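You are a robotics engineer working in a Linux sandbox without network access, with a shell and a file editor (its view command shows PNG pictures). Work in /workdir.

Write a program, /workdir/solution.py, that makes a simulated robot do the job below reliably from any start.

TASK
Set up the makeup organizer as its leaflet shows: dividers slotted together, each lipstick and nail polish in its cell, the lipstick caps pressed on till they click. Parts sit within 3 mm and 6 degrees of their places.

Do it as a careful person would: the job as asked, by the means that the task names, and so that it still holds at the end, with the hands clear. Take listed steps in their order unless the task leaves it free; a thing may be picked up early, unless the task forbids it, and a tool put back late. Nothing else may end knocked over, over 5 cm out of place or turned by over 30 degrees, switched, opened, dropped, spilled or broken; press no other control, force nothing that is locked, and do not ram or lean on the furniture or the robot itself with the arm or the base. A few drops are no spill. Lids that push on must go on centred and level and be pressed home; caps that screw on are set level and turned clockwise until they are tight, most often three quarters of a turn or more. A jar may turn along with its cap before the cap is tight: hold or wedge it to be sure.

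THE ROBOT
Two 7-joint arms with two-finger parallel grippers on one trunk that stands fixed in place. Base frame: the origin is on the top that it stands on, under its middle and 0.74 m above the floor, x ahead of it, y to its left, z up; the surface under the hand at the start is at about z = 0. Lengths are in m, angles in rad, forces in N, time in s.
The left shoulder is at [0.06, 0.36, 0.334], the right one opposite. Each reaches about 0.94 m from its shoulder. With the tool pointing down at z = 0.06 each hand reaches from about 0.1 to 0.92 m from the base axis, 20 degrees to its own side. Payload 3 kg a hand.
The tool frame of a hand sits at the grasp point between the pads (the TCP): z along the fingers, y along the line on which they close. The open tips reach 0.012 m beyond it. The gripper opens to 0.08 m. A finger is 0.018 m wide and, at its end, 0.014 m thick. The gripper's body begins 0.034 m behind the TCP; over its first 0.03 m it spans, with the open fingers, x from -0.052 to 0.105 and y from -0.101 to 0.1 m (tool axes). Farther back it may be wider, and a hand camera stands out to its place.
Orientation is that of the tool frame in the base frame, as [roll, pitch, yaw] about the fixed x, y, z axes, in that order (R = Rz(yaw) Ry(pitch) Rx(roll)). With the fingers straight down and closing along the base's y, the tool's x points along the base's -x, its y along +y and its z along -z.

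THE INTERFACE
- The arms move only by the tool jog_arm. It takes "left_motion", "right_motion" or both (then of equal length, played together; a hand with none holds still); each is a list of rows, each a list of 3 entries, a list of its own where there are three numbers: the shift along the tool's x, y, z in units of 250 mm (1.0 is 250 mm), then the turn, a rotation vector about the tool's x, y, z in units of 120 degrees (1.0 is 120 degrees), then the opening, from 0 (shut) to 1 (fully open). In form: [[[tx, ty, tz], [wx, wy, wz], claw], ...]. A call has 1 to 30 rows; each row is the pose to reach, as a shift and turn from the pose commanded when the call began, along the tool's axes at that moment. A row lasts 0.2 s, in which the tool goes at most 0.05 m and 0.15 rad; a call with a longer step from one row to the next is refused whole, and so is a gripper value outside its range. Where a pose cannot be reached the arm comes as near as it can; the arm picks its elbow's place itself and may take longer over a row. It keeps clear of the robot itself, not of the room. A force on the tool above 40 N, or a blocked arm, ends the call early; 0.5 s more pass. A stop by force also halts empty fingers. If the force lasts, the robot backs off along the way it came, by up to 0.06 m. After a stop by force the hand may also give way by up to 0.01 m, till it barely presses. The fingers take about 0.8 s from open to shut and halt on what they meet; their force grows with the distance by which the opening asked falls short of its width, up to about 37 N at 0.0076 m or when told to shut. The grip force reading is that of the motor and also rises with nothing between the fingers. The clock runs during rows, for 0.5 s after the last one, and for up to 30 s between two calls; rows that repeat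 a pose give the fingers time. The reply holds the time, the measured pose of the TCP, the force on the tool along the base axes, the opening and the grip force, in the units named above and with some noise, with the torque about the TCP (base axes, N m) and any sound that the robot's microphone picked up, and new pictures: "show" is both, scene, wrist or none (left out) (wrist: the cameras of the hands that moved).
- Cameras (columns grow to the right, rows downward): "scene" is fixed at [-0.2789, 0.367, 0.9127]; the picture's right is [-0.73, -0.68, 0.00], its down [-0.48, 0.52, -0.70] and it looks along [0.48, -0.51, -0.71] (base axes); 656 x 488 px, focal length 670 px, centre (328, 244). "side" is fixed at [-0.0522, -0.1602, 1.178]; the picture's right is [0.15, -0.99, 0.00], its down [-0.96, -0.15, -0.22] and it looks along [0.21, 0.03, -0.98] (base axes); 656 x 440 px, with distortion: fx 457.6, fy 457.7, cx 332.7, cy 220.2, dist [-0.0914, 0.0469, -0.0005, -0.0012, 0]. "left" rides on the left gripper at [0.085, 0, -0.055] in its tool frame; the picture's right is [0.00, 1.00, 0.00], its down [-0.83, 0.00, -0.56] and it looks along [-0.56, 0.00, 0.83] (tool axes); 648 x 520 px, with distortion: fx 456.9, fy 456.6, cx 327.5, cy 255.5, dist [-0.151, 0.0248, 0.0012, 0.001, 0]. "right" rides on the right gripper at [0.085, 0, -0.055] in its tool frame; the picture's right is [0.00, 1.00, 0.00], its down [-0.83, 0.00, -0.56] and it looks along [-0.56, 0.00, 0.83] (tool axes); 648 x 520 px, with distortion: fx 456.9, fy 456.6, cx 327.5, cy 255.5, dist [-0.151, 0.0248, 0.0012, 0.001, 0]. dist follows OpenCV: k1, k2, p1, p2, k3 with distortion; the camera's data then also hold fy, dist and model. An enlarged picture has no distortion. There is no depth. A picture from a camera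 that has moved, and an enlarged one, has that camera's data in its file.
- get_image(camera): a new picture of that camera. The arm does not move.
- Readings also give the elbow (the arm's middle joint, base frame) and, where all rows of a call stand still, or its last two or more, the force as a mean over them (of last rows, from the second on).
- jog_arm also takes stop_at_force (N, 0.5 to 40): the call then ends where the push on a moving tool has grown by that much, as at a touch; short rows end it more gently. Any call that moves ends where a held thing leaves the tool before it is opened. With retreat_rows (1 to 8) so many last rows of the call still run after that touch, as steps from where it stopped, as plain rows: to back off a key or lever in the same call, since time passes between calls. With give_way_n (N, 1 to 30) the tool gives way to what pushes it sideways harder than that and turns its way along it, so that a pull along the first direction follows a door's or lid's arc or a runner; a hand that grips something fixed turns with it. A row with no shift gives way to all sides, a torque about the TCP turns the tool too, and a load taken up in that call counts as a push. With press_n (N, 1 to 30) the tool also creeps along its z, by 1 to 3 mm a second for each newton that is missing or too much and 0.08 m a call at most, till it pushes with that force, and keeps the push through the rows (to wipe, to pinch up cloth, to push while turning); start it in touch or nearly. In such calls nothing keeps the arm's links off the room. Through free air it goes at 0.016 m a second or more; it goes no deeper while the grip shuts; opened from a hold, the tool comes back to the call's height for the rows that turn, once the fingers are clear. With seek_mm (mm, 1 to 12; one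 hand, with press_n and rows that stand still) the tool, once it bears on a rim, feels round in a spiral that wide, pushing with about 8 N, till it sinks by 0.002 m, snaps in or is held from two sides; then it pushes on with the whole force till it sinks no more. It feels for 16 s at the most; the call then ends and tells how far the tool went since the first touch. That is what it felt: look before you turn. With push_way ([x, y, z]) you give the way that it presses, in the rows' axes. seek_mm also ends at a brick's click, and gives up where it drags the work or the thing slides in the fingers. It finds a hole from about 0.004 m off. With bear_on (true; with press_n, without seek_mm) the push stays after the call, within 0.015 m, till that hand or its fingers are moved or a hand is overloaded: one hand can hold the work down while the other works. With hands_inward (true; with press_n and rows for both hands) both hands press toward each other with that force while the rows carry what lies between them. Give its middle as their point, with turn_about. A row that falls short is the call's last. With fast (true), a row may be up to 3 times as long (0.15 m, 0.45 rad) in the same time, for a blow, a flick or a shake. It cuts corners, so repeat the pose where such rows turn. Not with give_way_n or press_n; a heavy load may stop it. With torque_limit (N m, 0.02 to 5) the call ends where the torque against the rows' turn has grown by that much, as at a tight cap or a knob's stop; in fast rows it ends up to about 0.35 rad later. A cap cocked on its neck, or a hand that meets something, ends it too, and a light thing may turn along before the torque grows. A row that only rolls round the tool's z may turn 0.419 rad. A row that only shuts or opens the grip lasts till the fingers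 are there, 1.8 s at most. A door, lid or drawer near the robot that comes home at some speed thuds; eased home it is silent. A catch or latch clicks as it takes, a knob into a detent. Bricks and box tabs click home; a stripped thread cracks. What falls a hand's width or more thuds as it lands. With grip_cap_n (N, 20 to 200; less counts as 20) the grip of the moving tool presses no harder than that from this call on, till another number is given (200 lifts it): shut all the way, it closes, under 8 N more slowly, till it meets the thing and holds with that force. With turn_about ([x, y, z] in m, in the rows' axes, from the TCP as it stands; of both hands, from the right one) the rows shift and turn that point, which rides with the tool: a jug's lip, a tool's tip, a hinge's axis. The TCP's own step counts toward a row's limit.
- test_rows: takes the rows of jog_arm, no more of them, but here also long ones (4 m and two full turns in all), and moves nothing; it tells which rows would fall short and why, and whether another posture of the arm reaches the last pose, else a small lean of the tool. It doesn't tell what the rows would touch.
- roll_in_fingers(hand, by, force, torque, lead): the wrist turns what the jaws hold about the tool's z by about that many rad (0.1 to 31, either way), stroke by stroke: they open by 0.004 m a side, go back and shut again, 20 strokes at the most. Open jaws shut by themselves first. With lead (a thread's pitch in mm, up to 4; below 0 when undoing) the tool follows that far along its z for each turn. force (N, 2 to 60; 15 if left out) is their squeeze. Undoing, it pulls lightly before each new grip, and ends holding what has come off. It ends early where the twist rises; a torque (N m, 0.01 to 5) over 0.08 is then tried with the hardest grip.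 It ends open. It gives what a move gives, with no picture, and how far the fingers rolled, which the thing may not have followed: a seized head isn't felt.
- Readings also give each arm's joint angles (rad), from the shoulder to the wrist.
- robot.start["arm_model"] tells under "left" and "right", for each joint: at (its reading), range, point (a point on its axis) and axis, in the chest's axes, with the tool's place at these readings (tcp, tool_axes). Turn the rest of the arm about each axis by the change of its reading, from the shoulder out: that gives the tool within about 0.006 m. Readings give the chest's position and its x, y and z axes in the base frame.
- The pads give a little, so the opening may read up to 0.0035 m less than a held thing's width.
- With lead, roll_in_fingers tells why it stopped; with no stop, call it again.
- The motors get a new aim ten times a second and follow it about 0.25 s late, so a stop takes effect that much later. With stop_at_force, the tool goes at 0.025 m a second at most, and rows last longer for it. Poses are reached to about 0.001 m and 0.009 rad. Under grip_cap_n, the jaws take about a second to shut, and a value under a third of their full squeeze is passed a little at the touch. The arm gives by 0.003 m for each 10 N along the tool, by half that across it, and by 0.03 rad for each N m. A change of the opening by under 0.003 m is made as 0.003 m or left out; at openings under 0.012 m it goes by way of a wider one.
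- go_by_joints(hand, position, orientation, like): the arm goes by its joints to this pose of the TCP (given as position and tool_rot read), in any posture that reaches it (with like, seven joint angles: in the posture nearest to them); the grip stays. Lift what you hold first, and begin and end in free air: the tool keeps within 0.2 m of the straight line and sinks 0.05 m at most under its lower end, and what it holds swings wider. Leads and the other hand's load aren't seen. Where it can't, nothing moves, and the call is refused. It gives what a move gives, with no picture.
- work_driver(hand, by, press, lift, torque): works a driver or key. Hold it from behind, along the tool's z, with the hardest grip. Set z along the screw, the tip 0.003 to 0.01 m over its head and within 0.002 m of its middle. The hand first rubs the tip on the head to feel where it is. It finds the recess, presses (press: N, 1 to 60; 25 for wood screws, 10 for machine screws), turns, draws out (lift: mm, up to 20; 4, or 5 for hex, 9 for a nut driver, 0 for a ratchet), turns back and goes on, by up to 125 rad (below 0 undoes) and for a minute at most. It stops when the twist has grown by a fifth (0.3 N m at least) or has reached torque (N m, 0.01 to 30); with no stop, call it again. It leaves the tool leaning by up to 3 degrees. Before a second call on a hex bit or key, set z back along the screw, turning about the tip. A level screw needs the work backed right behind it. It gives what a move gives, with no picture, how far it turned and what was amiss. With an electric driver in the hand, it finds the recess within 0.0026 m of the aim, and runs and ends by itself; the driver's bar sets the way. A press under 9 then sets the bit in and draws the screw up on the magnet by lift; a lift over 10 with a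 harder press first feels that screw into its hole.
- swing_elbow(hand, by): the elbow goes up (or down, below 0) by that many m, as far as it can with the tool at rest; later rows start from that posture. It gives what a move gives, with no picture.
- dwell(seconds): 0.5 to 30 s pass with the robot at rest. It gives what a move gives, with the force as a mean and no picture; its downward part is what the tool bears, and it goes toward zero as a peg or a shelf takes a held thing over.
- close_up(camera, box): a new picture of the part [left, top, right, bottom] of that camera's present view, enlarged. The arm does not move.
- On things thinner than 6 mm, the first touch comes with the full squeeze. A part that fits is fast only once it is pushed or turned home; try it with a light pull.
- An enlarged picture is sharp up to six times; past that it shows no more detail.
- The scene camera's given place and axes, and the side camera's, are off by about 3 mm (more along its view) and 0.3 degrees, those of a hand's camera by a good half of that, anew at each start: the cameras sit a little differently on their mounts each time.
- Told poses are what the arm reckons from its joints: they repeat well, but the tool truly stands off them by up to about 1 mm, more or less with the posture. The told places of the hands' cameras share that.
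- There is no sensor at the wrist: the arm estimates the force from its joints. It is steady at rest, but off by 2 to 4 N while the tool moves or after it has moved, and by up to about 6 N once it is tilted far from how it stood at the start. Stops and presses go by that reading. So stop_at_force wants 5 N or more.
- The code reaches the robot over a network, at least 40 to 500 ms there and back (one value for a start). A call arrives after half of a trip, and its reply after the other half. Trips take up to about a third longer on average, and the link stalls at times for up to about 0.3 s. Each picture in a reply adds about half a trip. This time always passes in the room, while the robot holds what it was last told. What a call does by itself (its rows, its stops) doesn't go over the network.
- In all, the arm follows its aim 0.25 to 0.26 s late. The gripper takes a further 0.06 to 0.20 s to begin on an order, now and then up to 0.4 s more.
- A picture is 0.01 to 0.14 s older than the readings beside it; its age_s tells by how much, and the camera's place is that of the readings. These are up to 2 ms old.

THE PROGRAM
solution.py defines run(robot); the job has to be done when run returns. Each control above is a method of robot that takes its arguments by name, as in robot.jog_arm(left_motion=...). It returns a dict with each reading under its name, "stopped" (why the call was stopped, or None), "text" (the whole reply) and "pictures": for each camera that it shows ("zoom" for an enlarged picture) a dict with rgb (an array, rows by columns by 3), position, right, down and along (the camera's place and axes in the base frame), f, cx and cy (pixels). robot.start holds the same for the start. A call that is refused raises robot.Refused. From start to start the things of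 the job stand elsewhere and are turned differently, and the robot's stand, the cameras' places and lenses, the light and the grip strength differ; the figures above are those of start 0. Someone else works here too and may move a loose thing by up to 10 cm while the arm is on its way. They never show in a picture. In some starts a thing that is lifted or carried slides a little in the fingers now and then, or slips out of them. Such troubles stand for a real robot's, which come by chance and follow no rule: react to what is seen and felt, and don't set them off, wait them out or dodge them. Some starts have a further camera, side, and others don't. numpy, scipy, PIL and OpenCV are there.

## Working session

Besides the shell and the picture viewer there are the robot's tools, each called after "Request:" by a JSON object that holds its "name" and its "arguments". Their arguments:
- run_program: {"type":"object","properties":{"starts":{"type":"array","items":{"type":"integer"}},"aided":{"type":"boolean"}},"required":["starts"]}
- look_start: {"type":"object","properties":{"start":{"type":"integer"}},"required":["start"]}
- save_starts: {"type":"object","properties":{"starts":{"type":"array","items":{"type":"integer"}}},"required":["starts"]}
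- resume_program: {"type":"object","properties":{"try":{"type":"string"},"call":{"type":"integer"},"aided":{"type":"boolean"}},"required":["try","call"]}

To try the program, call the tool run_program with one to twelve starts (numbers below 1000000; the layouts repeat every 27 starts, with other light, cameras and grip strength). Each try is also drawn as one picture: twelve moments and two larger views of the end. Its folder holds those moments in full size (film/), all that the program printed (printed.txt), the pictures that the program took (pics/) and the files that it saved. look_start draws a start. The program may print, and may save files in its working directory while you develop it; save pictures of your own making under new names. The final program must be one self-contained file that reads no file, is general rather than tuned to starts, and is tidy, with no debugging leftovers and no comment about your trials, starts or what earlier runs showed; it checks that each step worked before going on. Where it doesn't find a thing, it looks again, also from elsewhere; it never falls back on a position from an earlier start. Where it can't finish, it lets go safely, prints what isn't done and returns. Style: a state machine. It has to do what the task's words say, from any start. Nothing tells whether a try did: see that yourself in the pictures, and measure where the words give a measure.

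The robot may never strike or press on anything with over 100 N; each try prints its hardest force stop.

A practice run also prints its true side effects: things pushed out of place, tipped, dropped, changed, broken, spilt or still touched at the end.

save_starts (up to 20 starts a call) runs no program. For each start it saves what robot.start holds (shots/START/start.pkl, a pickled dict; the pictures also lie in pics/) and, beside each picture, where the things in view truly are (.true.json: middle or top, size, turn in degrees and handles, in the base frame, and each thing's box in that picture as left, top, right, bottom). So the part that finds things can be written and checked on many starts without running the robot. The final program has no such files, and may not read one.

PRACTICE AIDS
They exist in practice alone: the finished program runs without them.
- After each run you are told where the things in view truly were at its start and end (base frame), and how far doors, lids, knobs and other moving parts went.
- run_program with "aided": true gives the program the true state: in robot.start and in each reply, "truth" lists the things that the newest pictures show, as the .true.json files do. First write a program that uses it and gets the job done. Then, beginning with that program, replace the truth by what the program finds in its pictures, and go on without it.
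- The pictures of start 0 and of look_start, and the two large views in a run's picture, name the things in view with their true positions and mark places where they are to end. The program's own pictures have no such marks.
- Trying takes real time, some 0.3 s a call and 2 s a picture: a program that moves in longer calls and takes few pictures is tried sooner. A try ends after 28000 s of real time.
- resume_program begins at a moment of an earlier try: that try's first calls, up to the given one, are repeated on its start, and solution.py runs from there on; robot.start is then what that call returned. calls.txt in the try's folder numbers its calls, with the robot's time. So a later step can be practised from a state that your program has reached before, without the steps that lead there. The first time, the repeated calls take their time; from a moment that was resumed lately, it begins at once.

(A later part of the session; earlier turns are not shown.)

Request:
{"name": "run_program", "arguments": {"starts": [0,1,2,3,5,12,13,14,15,16,17,18], "aided": true}}

```text
start 0: the program ran to its end; ended at 1582 s after 942 calls; force stops 0; side effects: none; picture: runs/019_start0/film.png
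truly, at the start (base frame, m): makeup organizer middle [0.223, -0.211, 0.017], turned 176.0 degrees; long divider middle [0.37, 0.174, 0.022], turned -90.0 degrees; short divider middle [0.33, 0.174, 0.022], turned -90.0 degrees; short divider middle [0.29, 0.174, 0.022], turned -90.0 degrees; short divider middle [0.25, 0.174, 0.022], turned -90.0 degrees; red lipstick middle [0.301, -0.115, 0.033], turned 129.0 degrees; red nail polish middle [0.393, -0.152, 0.036], turned -4.0 degrees; pink lipstick middle [0.553, -0.507, 0.033], turned 6.0 degrees; pink nail polish middle [0.22, -0.526, 0.036], turned 25.0 degrees; orange lipstick middle [0.094, -0.17, 0.033], turned -32.0 degrees; orange nail polish middle [0.332, -0.471, 0.036], turned -71.0 degrees; purple lipstick middle [0.374, -0.276, 0.033], turned -32.0 degrees; purple nail polish middle [0.284, -0.346, 0.036], turned 152.0 degrees; lipstick cap middle [0.303, 0.005, 0.012], turned -3.0 degrees; lipstick cap middle [0.357, -0.082, 0.012], turned -132.0 degrees; lipstick cap middle [0.356, -0.332, 0.012], turned -12.0 degrees
truly, at the end (base frame, m): 
setback: the short divider did not go in
setback: the lipstick cap did not go in
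setback: the lipstick cap did not go in
setback: the lipstick cap did not go in
setback: the lipstick cap did not go in
setback: the lipstick cap slipped out of the fingers
setback: the lipstick cap slipped out of the fingers
setback: no way to take the lipstick cap
setback: no way to take the lipstick cap
setback: no way to take the lipstick cap
setback: no way to take the lipstick cap
setback: no way to take the lipstick cap
END stopped by dev hook
END t=1582 real=1963 setbacks=12

start 1: the program ran to its end; ended at 1624 s after 795 calls; force stops 0; side effects: mk cap2 is still touched; picture: runs/019_start1/film.png
truly, at the start (base frame, m): makeup organizer middle [0.232, -0.134, 0.017], turned -9.0 degrees; long divider middle [0.4, 0.158, 0.022], turned -127.0 degrees; short divider middle [0.368, 0.182, 0.022], turned -127.0 degrees; short divider middle [0.336, 0.206, 0.022], turned -127.0 degrees; short divider middle [0.303, 0.23, 0.022], turned -127.0 degrees; red lipstick middle [0.552, -0.437, 0.033], turned -24.0 degrees; red nail polish middle [0.388, -0.28, 0.036], turned -120.0 degrees; pink lipstick middle [0.177, 0.076, 0.033], turned -46.0 degrees; pink nail polish middle [0.257, -0.015, 0.036], turned -42.0 degrees; orange lipstick middle [0.303, -0.236, 0.033], turned -138.0 degrees; orange nail polish middle [0.438, -0.074, 0.036], turned -99.0 degrees; purple lipstick middle [0.404, -0.015, 0.033], turned -27.0 degrees; purple nail polish middle [0.42, -0.444, 0.036], turned 166.0 degrees; lipstick cap middle [0.21, -0.33, 0.012], turned 80.0 degrees; lipstick cap middle [0.302, -0.418, 0.012], turned 13.0 degrees; lipstick cap middle [0.072, -0.117, 0.012], turned 18.0 degrees
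truly, at the end (base frame, m): makeup organizer middle [0.231, -0.133, 0.017], turned -9.0 degrees; long divider middle [0.231, -0.137, 0.024], turned -9.0 degrees; short divider middle [0.231, -0.133, 0.024], turned 81.0 degrees; short divider middle [0.271, -0.139, 0.024], turned 81.0 degrees; short divider middle [0.192, -0.127, 0.024], turned 81.0 degrees; red lipstick middle [0.169, -0.144, 0.043], turned 146.0 degrees; red nail polish middle [0.388, -0.28, 0.036], turned -120.0 degrees; pink lipstick middle [0.209, -0.15, 0.043], turned -40.0 degrees; pink nail polish middle [0.257, -0.015, 0.036], turned -42.0 degrees; orange lipstick middle [0.247, -0.157, 0.043], turned -102.0 degrees; orange nail polish middle [0.438, -0.074, 0.036], turned -99.0 degrees; purple lipstick middle [0.287, -0.163, 0.043], turned 99.0 degrees; purple nail polish middle [0.42, -0.444, 0.036], turned 166.0 degrees; lipstick cap middle [0.21, -0.33, 0.012], turned 80.0 degrees; lipstick cap middle [0.302, -0.418, 0.012], turned 13.0 degrees; lipstick cap middle [0.21, -0.149, 0.083], turned 3.0 degrees
setback: the short divider did not go in
setback: the short divider did not go in
setback: the lipstick cap did not go in
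setback: the lipstick cap did not go in
setback: the lipstick cap did not go in
setback: the lipstick cap did not go in
setback: the lipstick cap did not go in
setback: the lipstick cap did not go in
setback: the lipstick cap did not go in
setback: the lipstick cap did not go in
setback: the lipstick cap did not go in
setback: the lipstick cap did not go in
END stopped by dev hook
END t=1624 real=1911 setbacks=12

start 2: the program ran to its end; ended at 1303 s after 745 calls; force stops 0; side effects: none; picture: runs/019_start2/film.png
truly, at the start (base frame, m): makeup organizer middle [0.299, -0.044, 0.017], turned 81.0 degrees; long divider middle [0.416, 0.136, 0.022], turned -118.0 degrees; short divider middle [0.38, 0.155, 0.022], turned -118.0 degrees; short divider middle [0.345, 0.173, 0.022], turned -118.0 degrees; short divider middle [0.309, 0.192, 0.022], turned -118.0 degrees; red lipstick middle [0.377, -0.434, 0.033], turned -173.0 degrees; red nail polish middle [0.287, -0.362, 0.036], turned 64.0 degrees; pink lipstick middle [0.152, -0.227, 0.033], turned -91.0 degrees; pink nail polish middle [0.461, -0.145, 0.036], turned -63.0 degrees; orange lipstick middle [0.382, -0.584, 0.033], turned 165.0 degrees; orange nail polish middle [0.627, -0.397, 0.036], turned -27.0 degrees; purple lipstick middle [0.141, -0.465, 0.033], turned -19.0 degrees; purple nail polish middle [0.237, -0.191, 0.036], turned -138.0 degrees; lipstick cap middle [0.266, -0.424, 0.012], turned -74.0 degrees; lipstick cap middle [0.273, -0.571, 0.012], turned 143.0 degrees; lipstick cap middle [0.421, -0.283, 0.012], turned -141.0 degrees
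truly, at the end (base frame, m): makeup organizer middle [0.299, -0.044, 0.017], turned 81.0 degrees; long divider middle [0.303, -0.045, 0.024], turned -99.0 degrees; short divider middle [0.305, -0.005, 0.024], turned 171.0 degrees; short divider middle [0.293, -0.084, 0.024], turned 171.0 degrees; short divider middle [0.298, -0.044, 0.024], turned 171.0 degrees; red lipstick middle [0.309, -0.106, 0.043], turned -152.0 degrees; red nail polish middle [0.274, -0.101, 0.046], turned -8.0 degrees; pink lipstick middle [0.316, -0.068, 0.043], turned 156.0 degrees; pink nail polish middle [0.28, -0.062, 0.046], turned 82.0 degrees; orange lipstick middle [0.322, -0.029, 0.043], turned -98.0 degrees; orange nail polish middle [0.627, -0.397, 0.036], turned -27.0 degrees; purple lipstick middle [0.328, 0.013, 0.043], turned 62.0 degrees; purple nail polish middle [0.237, -0.191, 0.036], turned -138.0 degrees; lipstick cap middle [0.309, -0.106, 0.063], turned 37.0 degrees; lipstick cap middle [0.322, -0.029, 0.063], turned 37.0 degrees; lipstick cap middle [0.316, -0.068, 0.063], turned 51.0 degrees
setback: no way to take the orange nail polish
setback: no way to take the orange nail polish
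setback: no way to take the orange nail polish
setback: no way to take the orange nail polish
setback: no way to take the orange nail polish
setback: no way to take the orange nail polish
setback: no way to take the orange nail polish
setback: no way to take the orange nail polish
setback: no way to take the orange nail polish
setback: no way to take the orange nail polish
setback: no way to take the orange nail polish
setback: no way to take the orange nail polish
END stopped by dev hook
END t=1302 real=1597 setbacks=12

start 3: the program ran to its end; ended at 1068 s after 622 calls; force stops 0; side effects: none; picture: runs/019_start3/film.png
truly, at the start (base frame, m): makeup organizer middle [0.288, -0.088, 0.017], turned -63.0 degrees; long divider middle [0.428, 0.22, 0.022], turned -118.0 degrees; short divider middle [0.393, 0.239, 0.022], turned -118.0 degrees; short divider middle [0.357, 0.258, 0.022], turned -118.0 degrees; short divider middle [0.322, 0.277, 0.022], turned -118.0 degrees; red lipstick middle [0.487, 0.043, 0.033], turned -20.0 degrees; red nail polish middle [0.309, -0.281, 0.036], turned -169.0 degrees; pink lipstick middle [0.139, 0.001, 0.033], turned -70.0 degrees; pink nail polish middle [0.267, -0.356, 0.036], turned 97.0 degrees; orange lipstick middle [0.42, -0.102, 0.033], turned 140.0 degrees; orange nail polish middle [0.253, -0.421, 0.036], turned 1.0 degrees; purple lipstick middle [0.243, -0.281, 0.033], turned 135.0 degrees; purple nail polish middle [0.413, -0.011, 0.036], turned 169.0 degrees; lipstick cap middle [0.148, 0.073, 0.012], turned 156.0 degrees; lipstick cap middle [0.142, -0.177, 0.012], turned 16.0 degrees; lipstick cap middle [0.078, -0.228, 0.012], turned 139.0 degrees
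truly, at the end (base frame, m): makeup organizer middle [0.287, -0.088, 0.017], turned -63.0 degrees; long divider middle [0.284, -0.089, 0.024], turned -63.0 degrees; short divider middle [0.269, -0.052, 0.024], turned 27.0 degrees; short divider middle [0.287, -0.087, 0.024], turned 28.0 degrees; short divider middle [0.305, -0.123, 0.024], turned 27.0 degrees; red lipstick middle [0.242, -0.043, 0.043], turned -128.0 degrees; red nail polish middle [0.309, -0.281, 0.036], turned -169.0 degrees; pink lipstick middle [0.261, -0.08, 0.043], turned -147.0 degrees; pink nail polish middle [0.267, -0.356, 0.036], turned 97.0 degrees; orange lipstick middle [0.28, -0.116, 0.043], turned -118.0 degrees; orange nail polish middle [0.253, -0.421, 0.036], turned 1.0 degrees; purple lipstick middle [0.298, -0.152, 0.043], turned 28.0 degrees; purple nail polish middle [0.413, -0.011, 0.036], turned 169.0 degrees; lipstick cap middle [0.28, -0.116, 0.063], turned -63.0 degrees; lipstick cap middle [0.242, -0.043, 0.063], turned 42.0 degrees; lipstick cap middle [0.078, -0.228, 0.012], turned 139.0 degrees
setback: the short divider did not go in
setback: the short divider did not go in
setback: no way to take the lipstick cap
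setback: no way to take the lipstick cap
setback: no way to take the lipstick cap
setback: no way to take the lipstick cap
setback: no way to take the lipstick cap
setback: no way to take the lipstick cap
setback: no way to take the lipstick cap
setback: no way to take the lipstick cap
setback: no way to take the lipstick cap
setback: no way to take the lipstick cap
END stopped by dev hook
END t=1067 real=1397 setbacks=12

start 5: the program ran to its end; ended at 1563 s after 919 calls; force stops 0; side effects: none; picture: runs/019_start5/film.png
truly, at the start (base frame, m): makeup organizer middle [0.322, -0.127, 0.017], turned -85.0 degrees; long divider middle [0.376, 0.137, 0.022], turned -109.0 degrees; short divider middle [0.339, 0.15, 0.022], turned -109.0 degrees; short divider middle [0.301, 0.163, 0.022], turned -109.0 degrees; short divider middle [0.263, 0.176, 0.022], turned -109.0 degrees; red lipstick middle [0.197, -0.313, 0.033], turned -64.0 degrees; red nail polish middle [0.365, -0.416, 0.036], turned 146.0 degrees; pink lipstick middle [0.343, -0.264, 0.033], turned 93.0 degrees; pink nail polish middle [0.281, -0.37, 0.036], turned 97.0 degrees; orange lipstick middle [0.292, -0.279, 0.033], turned 97.0 degrees; orange nail polish middle [0.316, -0.474, 0.036], turned -19.0 degrees; purple lipstick middle [0.126, -0.073, 0.033], turned -126.0 degrees; purple nail polish middle [0.423, -0.483, 0.036], turned 58.0 degrees; lipstick cap middle [0.42, 0.015, 0.012], turned 54.0 degrees; lipstick cap middle [0.195, -0.15, 0.012], turned 89.0 degrees; lipstick cap middle [0.413, -0.238, 0.012], turned 127.0 degrees
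truly, at the end (base frame, m): makeup organizer middle [0.322, -0.126, 0.017], turned -85.0 degrees; long divider middle [0.318, -0.127, 0.024], turned -85.0 degrees; short divider middle [0.325, -0.166, 0.024], turned 5.0 degrees; short divider middle [0.319, -0.086, 0.024], turned 5.0 degrees; short divider middle [0.322, -0.126, 0.024], turned 5.0 degrees; red lipstick middle [0.298, -0.069, 0.043], turned -165.0 degrees; red nail polish middle [0.333, -0.065, 0.046], turned -175.0 degrees; pink lipstick middle [0.301, -0.108, 0.043], turned -142.0 degrees; pink nail polish middle [0.336, -0.105, 0.046], turned -86.0 degrees; orange lipstick middle [0.304, -0.148, 0.043], turned -64.0 degrees; orange nail polish middle [0.339, -0.145, 0.046], turned 5.0 degrees; purple lipstick middle [0.307, -0.187, 0.043], turned 13.0 degrees; purple nail polish middle [0.343, -0.185, 0.046], turned 94.0 degrees; lipstick cap middle [0.301, -0.108, 0.063], turned -52.0 degrees; lipstick cap middle [0.307, -0.187, 0.063], turned -23.0 degrees; lipstick cap middle [0.298, -0.069, 0.063], turned 38.0 degrees
setback: the lipstick cap did not go in
END t=1563 real=1864 setbacks=1

start 12: the program ran to its end; ended at 1896 s after 1064 calls; force stops 0; side effects: none; picture: runs/019_start12/film.png
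truly, at the start (base frame, m): makeup organizer middle [0.232, 0.086, 0.017], turned 24.0 degrees; long divider middle [0.462, 0.259, 0.022], turned -94.0 degrees; short divider middle [0.422, 0.261, 0.022], turned -94.0 degrees; short divider middle [0.382, 0.264, 0.022], turned -94.0 degrees; short divider middle [0.343, 0.267, 0.022], turned -94.0 degrees; red lipstick middle [0.307, -0.069, 0.033], turned 93.0 degrees; red nail polish middle [0.226, -0.328, 0.036], turned 14.0 degrees; pink lipstick middle [0.068, -0.083, 0.033], turned -134.0 degrees; pink nail polish middle [0.213, -0.468, 0.036], turned -86.0 degrees; orange lipstick middle [0.428, -0.474, 0.033], turned -13.0 degrees; orange nail polish middle [0.416, -0.255, 0.036], turned 143.0 degrees; purple lipstick middle [0.364, -0.326, 0.033], turned -144.0 degrees; purple nail polish middle [0.373, -0.401, 0.036], turned 48.0 degrees; lipstick cap middle [0.398, 0.005, 0.012], turned -101.0 degrees; lipstick cap middle [0.342, -0.132, 0.012], turned -166.0 degrees; lipstick cap middle [0.22, -0.042, 0.012], turned 54.0 degrees
truly, at the end (base frame, m): makeup organizer middle [0.233, 0.087, 0.017], turned 24.0 degrees; long divider middle [0.235, 0.083, 0.024], turned 24.0 degrees; short divider middle [0.27, 0.103, 0.024], turned 114.0 degrees; short divider middle [0.196, 0.071, 0.024], turned 114.0 degrees; short divider middle [0.233, 0.087, 0.038], turned 114.0 degrees; red lipstick middle [0.186, 0.044, 0.043], turned 71.0 degrees; red nail polish middle [0.171, 0.077, 0.046], turned -68.0 degrees; pink lipstick middle [0.223, 0.061, 0.043], turned 85.0 degrees; pink nail polish middle [0.207, 0.093, 0.046], turned -69.0 degrees; orange lipstick middle [0.26, 0.077, 0.043], turned 161.0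 degrees; orange nail polish middle [0.245, 0.109, 0.046], turned -155.0 degrees; purple lipstick middle [0.297, 0.094, 0.043], turned 134.0 degrees; purple nail polish middle [0.283, 0.126, 0.046], turned 114.0 degrees; lipstick cap middle [0.186, 0.044, 0.063], turned -22.0 degrees; lipstick cap middle [0.223, 0.061, 0.063], turned -6.0 degrees; lipstick cap middle [0.297, 0.094, 0.063], turned 72.0 degrees
setback: the short divider did not go in
setback: the short divider did not go in
setback: the short divider did not go in
setback: the pink lipstick did not go in
setback: the pink lipstick did not go in
setback: the pink lipstick did not go in
setback: the pink lipstick did not go in
setback: the pink lipstick did not go in
setback: the pink lipstick did not go in
setback: the pink lipstick did not go in
setback: the lipstick cap did not go in
setback: no way to take the short divider
END stopped by dev hook
END t=1895 real=2344 setbacks=12

start 13: the program ran to its end; ended at 2041 s after 1084 calls; force stops 0; side effects: none; picture: runs/019_start13/film.png
truly, at the start (base frame, m): makeup organizer middle [0.195, -0.051, 0.017], turned -173.0 degrees; long divider middle [0.315, 0.135, 0.022], turned -68.0 degrees; short divider middle [0.278, 0.12, 0.022], turned -68.0 degrees; short divider middle [0.241, 0.105, 0.022], turned -68.0 degrees; short divider middle [0.204, 0.09, 0.022], turned -68.0 degrees; red lipstick middle [0.354, -0.189, 0.033], turned -75.0 degrees; red nail polish middle [0.359, -0.022, 0.036], turned -3.0 degrees; pink lipstick middle [0.578, -0.461, 0.033], turned -104.0 degrees; pink nail polish middle [0.316, -0.301, 0.036], turned 108.0 degrees; orange lipstick middle [0.385, -0.095, 0.033], turned 17.0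 degrees; orange nail polish middle [0.478, -0.378, 0.036], turned -141.0 degrees; purple lipstick middle [0.422, -0.232, 0.033], turned 154.0 degrees; purple nail polish middle [0.276, -0.229, 0.036], turned -104.0 degrees; lipstick cap middle [0.443, -0.545, 0.012], turned 115.0 degrees; lipstick cap middle [0.328, -0.456, 0.012], turned 14.0 degrees; lipstick cap middle [0.457, -0.012, 0.012], turned -161.0 degrees
truly, at the end (base frame, m): makeup organizer middle [0.196, -0.051, 0.017], turned -173.0 degrees; long divider middle [0.196, -0.047, 0.024], turned 7.0 degrees; short divider middle [0.197, -0.051, 0.024], turned -83.0 degrees; short divider middle [0.236, -0.046, 0.024], turned -83.0 degrees; short divider middle [0.156, -0.056, 0.024], turned -83.0 degrees; red lipstick middle [0.253, -0.024, 0.043], turned 158.0 degrees; red nail polish middle [0.258, -0.06, 0.046], turned -80.0 degrees; pink lipstick middle [0.215, -0.028, 0.043], turned 158.0 degrees; pink nail polish middle [0.219, -0.064, 0.046], turned 97.0 degrees; orange lipstick middle [0.175, -0.034, 0.043], turned -51.0 degrees; orange nail polish middle [0.178, -0.07, 0.046], turned -83.0 degrees; purple lipstick middle [0.135, -0.039, 0.043], turned 12.0 degrees; purple nail polish middle [0.139, -0.075, 0.046], turned 97.0 degrees; lipstick cap middle [0.215, -0.028, 0.063], turned 23.0 degrees; lipstick cap middle [0.253, -0.024, 0.063], turned 51.0 degrees; lipstick cap middle [0.175, -0.034, 0.063], turned -38.0 degrees
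setback: the lipstick cap did not go in
setback: the lipstick cap did not go in
setback: the lipstick cap did not go in
setback: the lipstick cap did not go in
END t=2041 real=2275 setbacks=4

start 14: the program ran to its end; ended at 1418 s after 897 calls; force stops 0; side effects: none; picture: runs/019_start14/film.png
truly, at the start (base frame, m): makeup organizer middle [0.255, 0.048, 0.017], turned 89.0 degrees; long divider middle [0.447, 0.204, 0.022], turned -116.0 degrees; short divider middle [0.411, 0.221, 0.022], turned -116.0 degrees; short divider middle [0.375, 0.239, 0.022], turned -116.0 degrees; short divider middle [0.339, 0.257, 0.022], turned -116.0 degrees; red lipstick middle [0.157, -0.165, 0.033], turned -5.0 degrees; red nail polish middle [0.429, -0.014, 0.036], turned 156.0 degrees; pink lipstick middle [0.449, -0.382, 0.033], turned 113.0 degrees; pink nail polish middle [0.294, -0.156, 0.036], turned -55.0 degrees; orange lipstick middle [0.232, -0.317, 0.033], turned -96.0 degrees; orange nail polish middle [0.286, -0.392, 0.036], turned 178.0 degrees; purple lipstick middle [0.292, -0.214, 0.033], turned 49.0 degrees; purple nail polish middle [0.612, -0.304, 0.036], turned 31.0 degrees; lipstick cap middle [0.302, -0.265, 0.012], turned -79.0 degrees; lipstick cap middle [0.371, 0.011, 0.012], turned -150.0 degrees; lipstick cap middle [0.095, -0.117, 0.012], turned 25.0 degrees
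truly, at the end (base frame, m): makeup organizer middle [0.255, 0.046, 0.017], turned 89.0 degrees; long divider middle [0.259, 0.046, 0.024], turned -91.0 degrees; short divider middle [0.254, 0.006, 0.024], turned 179.0 degrees; short divider middle [0.255, 0.046, 0.024], turned 179.0 degrees; short divider middle [0.256, 0.086, 0.024], turned 179.0 degrees; red lipstick middle [0.272, -0.014, 0.043], turned 69.0 degrees; red nail polish middle [0.238, -0.013, 0.046], turned 86.0 degrees; pink lipstick middle [0.275, 0.025, 0.043], turned -173.0 degrees; pink nail polish middle [0.238, 0.027, 0.046], turned -1.0 degrees; orange lipstick middle [0.275, 0.064, 0.043], turned 173.0 degrees; orange nail polish middle [0.239, 0.067, 0.046], turned -1.0 degrees; purple lipstick middle [0.275, 0.106, 0.043], turned 32.0 degrees; purple nail polish middle [0.24, 0.107, 0.046], turned 179.0 degrees; lipstick cap middle [0.275, 0.025, 0.063], turned 58.0 degrees; lipstick cap middle [0.275, 0.064, 0.063], turned 73.0 degrees; lipstick cap middle [0.272, -0.014, 0.063], turned 59.0 degrees
END t=1418 real=1733 setbacks=0

start 15: the program ran to its end; ended at 1051 s after 603 calls; force stops 0; side effects: none; picture: runs/019_start15/film.png
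truly, at the start (base frame, m): makeup organizer middle [0.369, -0.114, 0.017], turned -92.0 degrees; long divider middle [0.353, 0.094, 0.022], turned -73.0 degrees; short divider middle [0.315, 0.082, 0.022], turned -73.0 degrees; short divider middle [0.277, 0.071, 0.022], turned -73.0 degrees; short divider middle [0.238, 0.059, 0.022], turned -73.0 degrees; red lipstick middle [0.249, -0.055, 0.033], turned -15.0 degrees; red nail polish middle [0.351, -0.339, 0.036], turned -85.0 degrees; pink lipstick middle [0.256, -0.103, 0.033], turned -43.0 degrees; pink nail polish middle [0.192, -0.35, 0.036], turned 11.0 degrees; orange lipstick middle [0.285, -0.479, 0.033], turned -125.0 degrees; orange nail polish middle [0.614, -0.295, 0.036], turned 112.0 degrees; purple lipstick middle [0.191, -0.141, 0.033], turned -55.0 degrees; purple nail polish middle [0.288, -0.334, 0.036], turned -37.0 degrees; lipstick cap middle [0.263, -0.228, 0.012], turned 24.0 degrees; lipstick cap middle [0.467, -0.113, 0.012], turned -141.0 degrees; lipstick cap middle [0.115, -0.237, 0.012], turned -140.0 degrees
truly, at the end (base frame, m): makeup organizer middle [0.369, -0.114, 0.017], turned -92.0 degrees; long divider middle [0.365, -0.114, 0.024], turned -92.0 degrees; short divider middle [0.369, -0.115, 0.024], turned -2.0 degrees; short divider middle [0.371, -0.075, 0.024], turned -2.0 degrees; short divider middle [0.367, -0.154, 0.024], turned -2.0 degrees; red lipstick middle [0.351, -0.054, 0.043], turned 43.0 degrees; red nail polish middle [0.351, -0.339, 0.036], turned -85.0 degrees; pink lipstick middle [0.351, -0.093, 0.043], turned -45.0 degrees; pink nail polish middle [0.192, -0.35, 0.036], turned 11.0 degrees; orange lipstick middle [0.348, -0.134, 0.043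], turned -7.0 degrees; orange nail polish middle [0.614, -0.295, 0.036], turned 112.0 degrees; purple lipstick middle [0.347, -0.174, 0.043], turned 153.0 degrees; purple nail polish middle [0.4, 0.25, 0.036], turned -119.0 degrees; lipstick cap middle [0.351, -0.093, 0.063], turned 146.0 degrees; lipstick cap middle [0.467, -0.113, 0.012], turned -141.0 degrees; lipstick cap middle [0.351, -0.054, 0.063], turned 54.0 degrees
setback: the lipstick cap is not where it was
setback: no way to take the lipstick cap
setback: no way to take the lipstick cap
setback: no way to take the lipstick cap
setback: no way to take the lipstick cap
setback: no way to take the lipstick cap
setback: no way to take the lipstick cap
setback: no way to take the lipstick cap
setback: no way to take the lipstick cap
setback: no way to take the lipstick cap
setback: no way to take the lipstick cap
setback: no way to take the lipstick cap
END stopped by dev hook
END t=1051 real=1333 setbacks=12

start 16: the program ran to its end; ended at 1777 s after 909 calls; force stops 0; side effects: none; picture: runs/019_start16/film.png
truly, at the start (base frame, m): makeup organizer middle [0.207, -0.063, 0.017], turned 16.0 degrees; long divider middle [0.388, 0.183, 0.022], turned -87.0 degrees; short divider middle [0.348, 0.181, 0.022], turned -87.0 degrees; short divider middle [0.308, 0.179, 0.022], turned -87.0 degrees; short divider middle [0.268, 0.177, 0.022], turned -87.0 degrees; red lipstick middle [0.211, -0.163, 0.033], turned -91.0 degrees; red nail polish middle [0.354, -0.33, 0.036], turned 71.0 degrees; pink lipstick middle [0.434, -0.138, 0.033], turned 154.0 degrees; pink nail polish middle [0.29, -0.171, 0.036], turned 178.0 degrees; orange lipstick middle [0.36, -0.424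, 0.033], turned -52.0 degrees; orange nail polish middle [0.356, -0.108, 0.036], turned 123.0 degrees; purple lipstick middle [0.367, -0.539, 0.033], turned 139.0 degrees; purple nail polish middle [0.277, -0.257, 0.036], turned -38.0 degrees; lipstick cap middle [0.393, -0.008, 0.012], turned 119.0 degrees; lipstick cap middle [0.428, -0.192, 0.012], turned 101.0 degrees; lipstick cap middle [0.457, -0.402, 0.012], turned -115.0 degrees
truly, at the end (base frame, m): makeup organizer middle [0.208, -0.064, 0.017], turned 16.0 degrees; long divider middle [0.209, -0.068, 0.024], turned -164.0 degrees; short divider middle [0.208, -0.064, 0.024], turned 106.0 degrees; short divider middle [0.17, -0.075, 0.024], turned 106.0 degrees; short divider middle [0.247, -0.052, 0.024], turned 106.0 degrees; red lipstick middle [0.155, -0.1, 0.043], turned 0.0 degrees; red nail polish middle [0.146, -0.066, 0.046], turned -74.0 degrees; pink lipstick middle [0.194, -0.089, 0.043], turned -100.0 degrees; pink nail polish middle [0.185, -0.054, 0.046], turned 16.0 degrees; orange lipstick middle [0.233, -0.078, 0.043], turned -21.0 degrees; orange nail polish middle [0.222, -0.043, 0.046], turned -163.0 degrees; purple lipstick middle [0.271, -0.067, 0.043], turned -175.0 degrees; purple nail polish middle [0.261, -0.032, 0.046], turned 16.0 degrees; lipstick cap middle [0.233, -0.078, 0.063], turned 95.0 degrees; lipstick cap middle [0.194, -0.089, 0.063], turned 48.0 degrees; lipstick cap middle [0.155, -0.1, 0.063], turned 46.0 degrees
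setback: the short divider did not go in
setback: the short divider did not go in
setback: the short divider did not go in
setback: the lipstick cap did not go in
setback: the lipstick cap did not go in
setback: things near the lipstick cap have moved
END t=1777 real=2085 setbacks=6

start 17: the program ran to its end; ended at 1108 s after 694 calls; force stops 0; side effects: none; picture: runs/019_start17/film.png
truly, at the start (base frame, m): makeup organizer middle [0.276, -0.06, 0.017], turned -3.0 degrees; long divider middle [0.275, 0.089, 0.022], turned -114.0 degrees; short divider middle [0.238, 0.105, 0.022], turned -114.0 degrees; short divider middle [0.202, 0.121, 0.022], turned -114.0 degrees; short divider middle [0.165, 0.137, 0.022], turned -114.0 degrees; red lipstick middle [0.223, -0.178, 0.033], turned -12.0 degrees; red nail polish middle [0.521, -0.353, 0.036], turned 36.0 degrees; pink lipstick middle [0.343, -0.167, 0.033], turned 137.0 degrees; pink nail polish middle [0.342, -0.32, 0.036], turned 115.0 degrees; orange lipstick middle [0.048, -0.228, 0.033], turned -171.0 degrees; orange nail polish middle [0.337, -0.407, 0.036], turned -48.0 degrees; purple lipstick middle [0.366, 0.029, 0.033], turned -151.0 degrees; purple nail polish middle [0.348, -0.222, 0.036], turned 172.0 degrees; lipstick cap middle [0.161, -0.445, 0.012], turned 20.0 degrees; lipstick cap middle [0.253, -0.293, 0.012], turned -90.0 degrees; lipstick cap middle [0.376, -0.592, 0.012], turned 2.0 degrees
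truly, at the end (base frame, m): makeup organizer middle [0.277, -0.06, 0.017], turned -3.0 degrees; long divider middle [0.276, -0.064, 0.024], turned -4.0 degrees; short divider middle [0.237, -0.057, 0.024], turned 87.0 degrees; short divider middle [0.277, -0.06, 0.024], turned 87.0 degrees; short divider middle [0.317, -0.063, 0.024], turned 87.0 degrees; red lipstick middle [0.216, -0.076, 0.043], turned 14.0 degrees; red nail polish middle [0.521, -0.353, 0.036], turned 36.0 degrees; pink lipstick middle [0.256, -0.079, 0.043], turned 14.0 degrees; pink nail polish middle [0.374, 0.225, 0.036], turned -165.0 degrees; orange lipstick middle [0.296, -0.081, 0.043], turned 65.0 degrees; orange nail polish middle [0.337, -0.407, 0.036], turned -48.0 degrees; purple lipstick middle [0.335, -0.084, 0.043], turned -94.0 degrees; purple nail polish middle [0.348, -0.222, 0.036], turned 172.0 degrees; lipstick cap middle [0.161, -0.445, 0.012], turned 20.0 degrees; lipstick cap middle [0.296, -0.081, 0.063], turned -39.0 degrees; lipstick cap middle [0.216, -0.076, 0.063], turned 42.0 degrees
setback: the short divider did not go in
setback: the short divider did not go in
setback: the hand met something above the orange lipstick
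setback: the hand met something above the orange lipstick
setback: the hand met something above the orange lipstick
setback: things near the lipstick cap have moved
setback: no way to take the lipstick cap
setback: no way to take the lipstick cap
setback: no way to take the lipstick cap
setback: no way to take the lipstick cap
setback: no way to take the lipstick cap
setback: no way to take the lipstick cap
END stopped by dev hook
END t=1108 real=1468 setbacks=12

start 18: the program ran to its end; ended at 1722 s after 1058 calls; force stops 0; side effects: none; picture: runs/019_start18/film.png
truly, at the start (base frame, m): makeup organizer middle [0.257, 0.102, 0.017], turned -171.0 degrees; long divider middle [0.424, 0.265, 0.022], turned -72.0 degrees; short divider middle [0.386, 0.253, 0.022], turned -72.0 degrees; short divider middle [0.348, 0.24, 0.022], turned -72.0 degrees; short divider middle [0.31, 0.228, 0.022], turned -72.0 degrees; red lipstick middle [0.43, -0.353, 0.033], turned -14.0 degrees; red nail polish middle [0.212, -0.428, 0.036], turned -174.0 degrees; pink lipstick middle [0.298, -0.319, 0.033], turned -138.0 degrees; pink nail polish middle [0.325, -0.182, 0.036], turned -18.0 degrees; orange lipstick middle [0.327, -0.078, 0.033], turned 103.0 degrees; orange nail polish middle [0.397, 0.079, 0.036], turned -160.0 degrees; purple lipstick middle [0.421, -0.245, 0.033], turned -41.0 degrees; purple nail polish middle [0.57, -0.316, 0.036], turned -64.0 degrees; lipstick cap middle [0.304, -0.011, 0.012], turned 162.0 degrees; lipstick cap middle [0.36, -0.314, 0.012], turned 110.0 degrees; lipstick cap middle [0.449, -0.074, 0.012], turned 37.0 degrees
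truly, at the end (base frame, m): makeup organizer middle [0.257, 0.101, 0.017], turned -171.0 degrees; long divider middle [0.257, 0.105, 0.024], turned 9.0 degrees; short divider middle [0.218, 0.095, 0.024], turned -81.0 degrees; short divider middle [0.258, 0.101, 0.024], turned -81.0 degrees; short divider middle [0.297, 0.108, 0.024], turned -81.0 degrees; red lipstick middle [0.313, 0.132, 0.043], turned -34.0 degrees; red nail polish middle [0.319, 0.096, 0.046], turned 99.0 degrees; pink lipstick middle [0.274, 0.125, 0.043], turned -158.0 degrees; pink nail polish middle [0.279, 0.089, 0.046], turned 9.0 degrees; orange lipstick middle [0.236, 0.118, 0.043], turned 172.0 degrees; orange nail polish middle [0.241, 0.083, 0.046], turned -81.0 degrees; purple lipstick middle [0.196, 0.112, 0.043], turned 28.0 degrees; purple nail polish middle [0.201, 0.077, 0.046], turned 100.0 degrees; lipstick cap middle [0.196, 0.112, 0.063], turned -37.0 degrees; lipstick cap middle [0.274, 0.125, 0.063], turned 139.0 degrees; lipstick cap middle [0.236, 0.118, 0.063], turned -36.0 degrees
setback: the short divider did not go in
setback: the short divider did not go in
setback: the short divider did not go in
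setback: the short divider did not go in
setback: the short divider did not go in
setback: the short divider did not go in
setback: the short divider did not go in
setback: things near the lipstick cap have moved
setback: the lipstick cap did not go in
setback: the lipstick cap did not go in
setback: the lipstick cap did not go in
END t=1722 real=2225 setbacks=11
```

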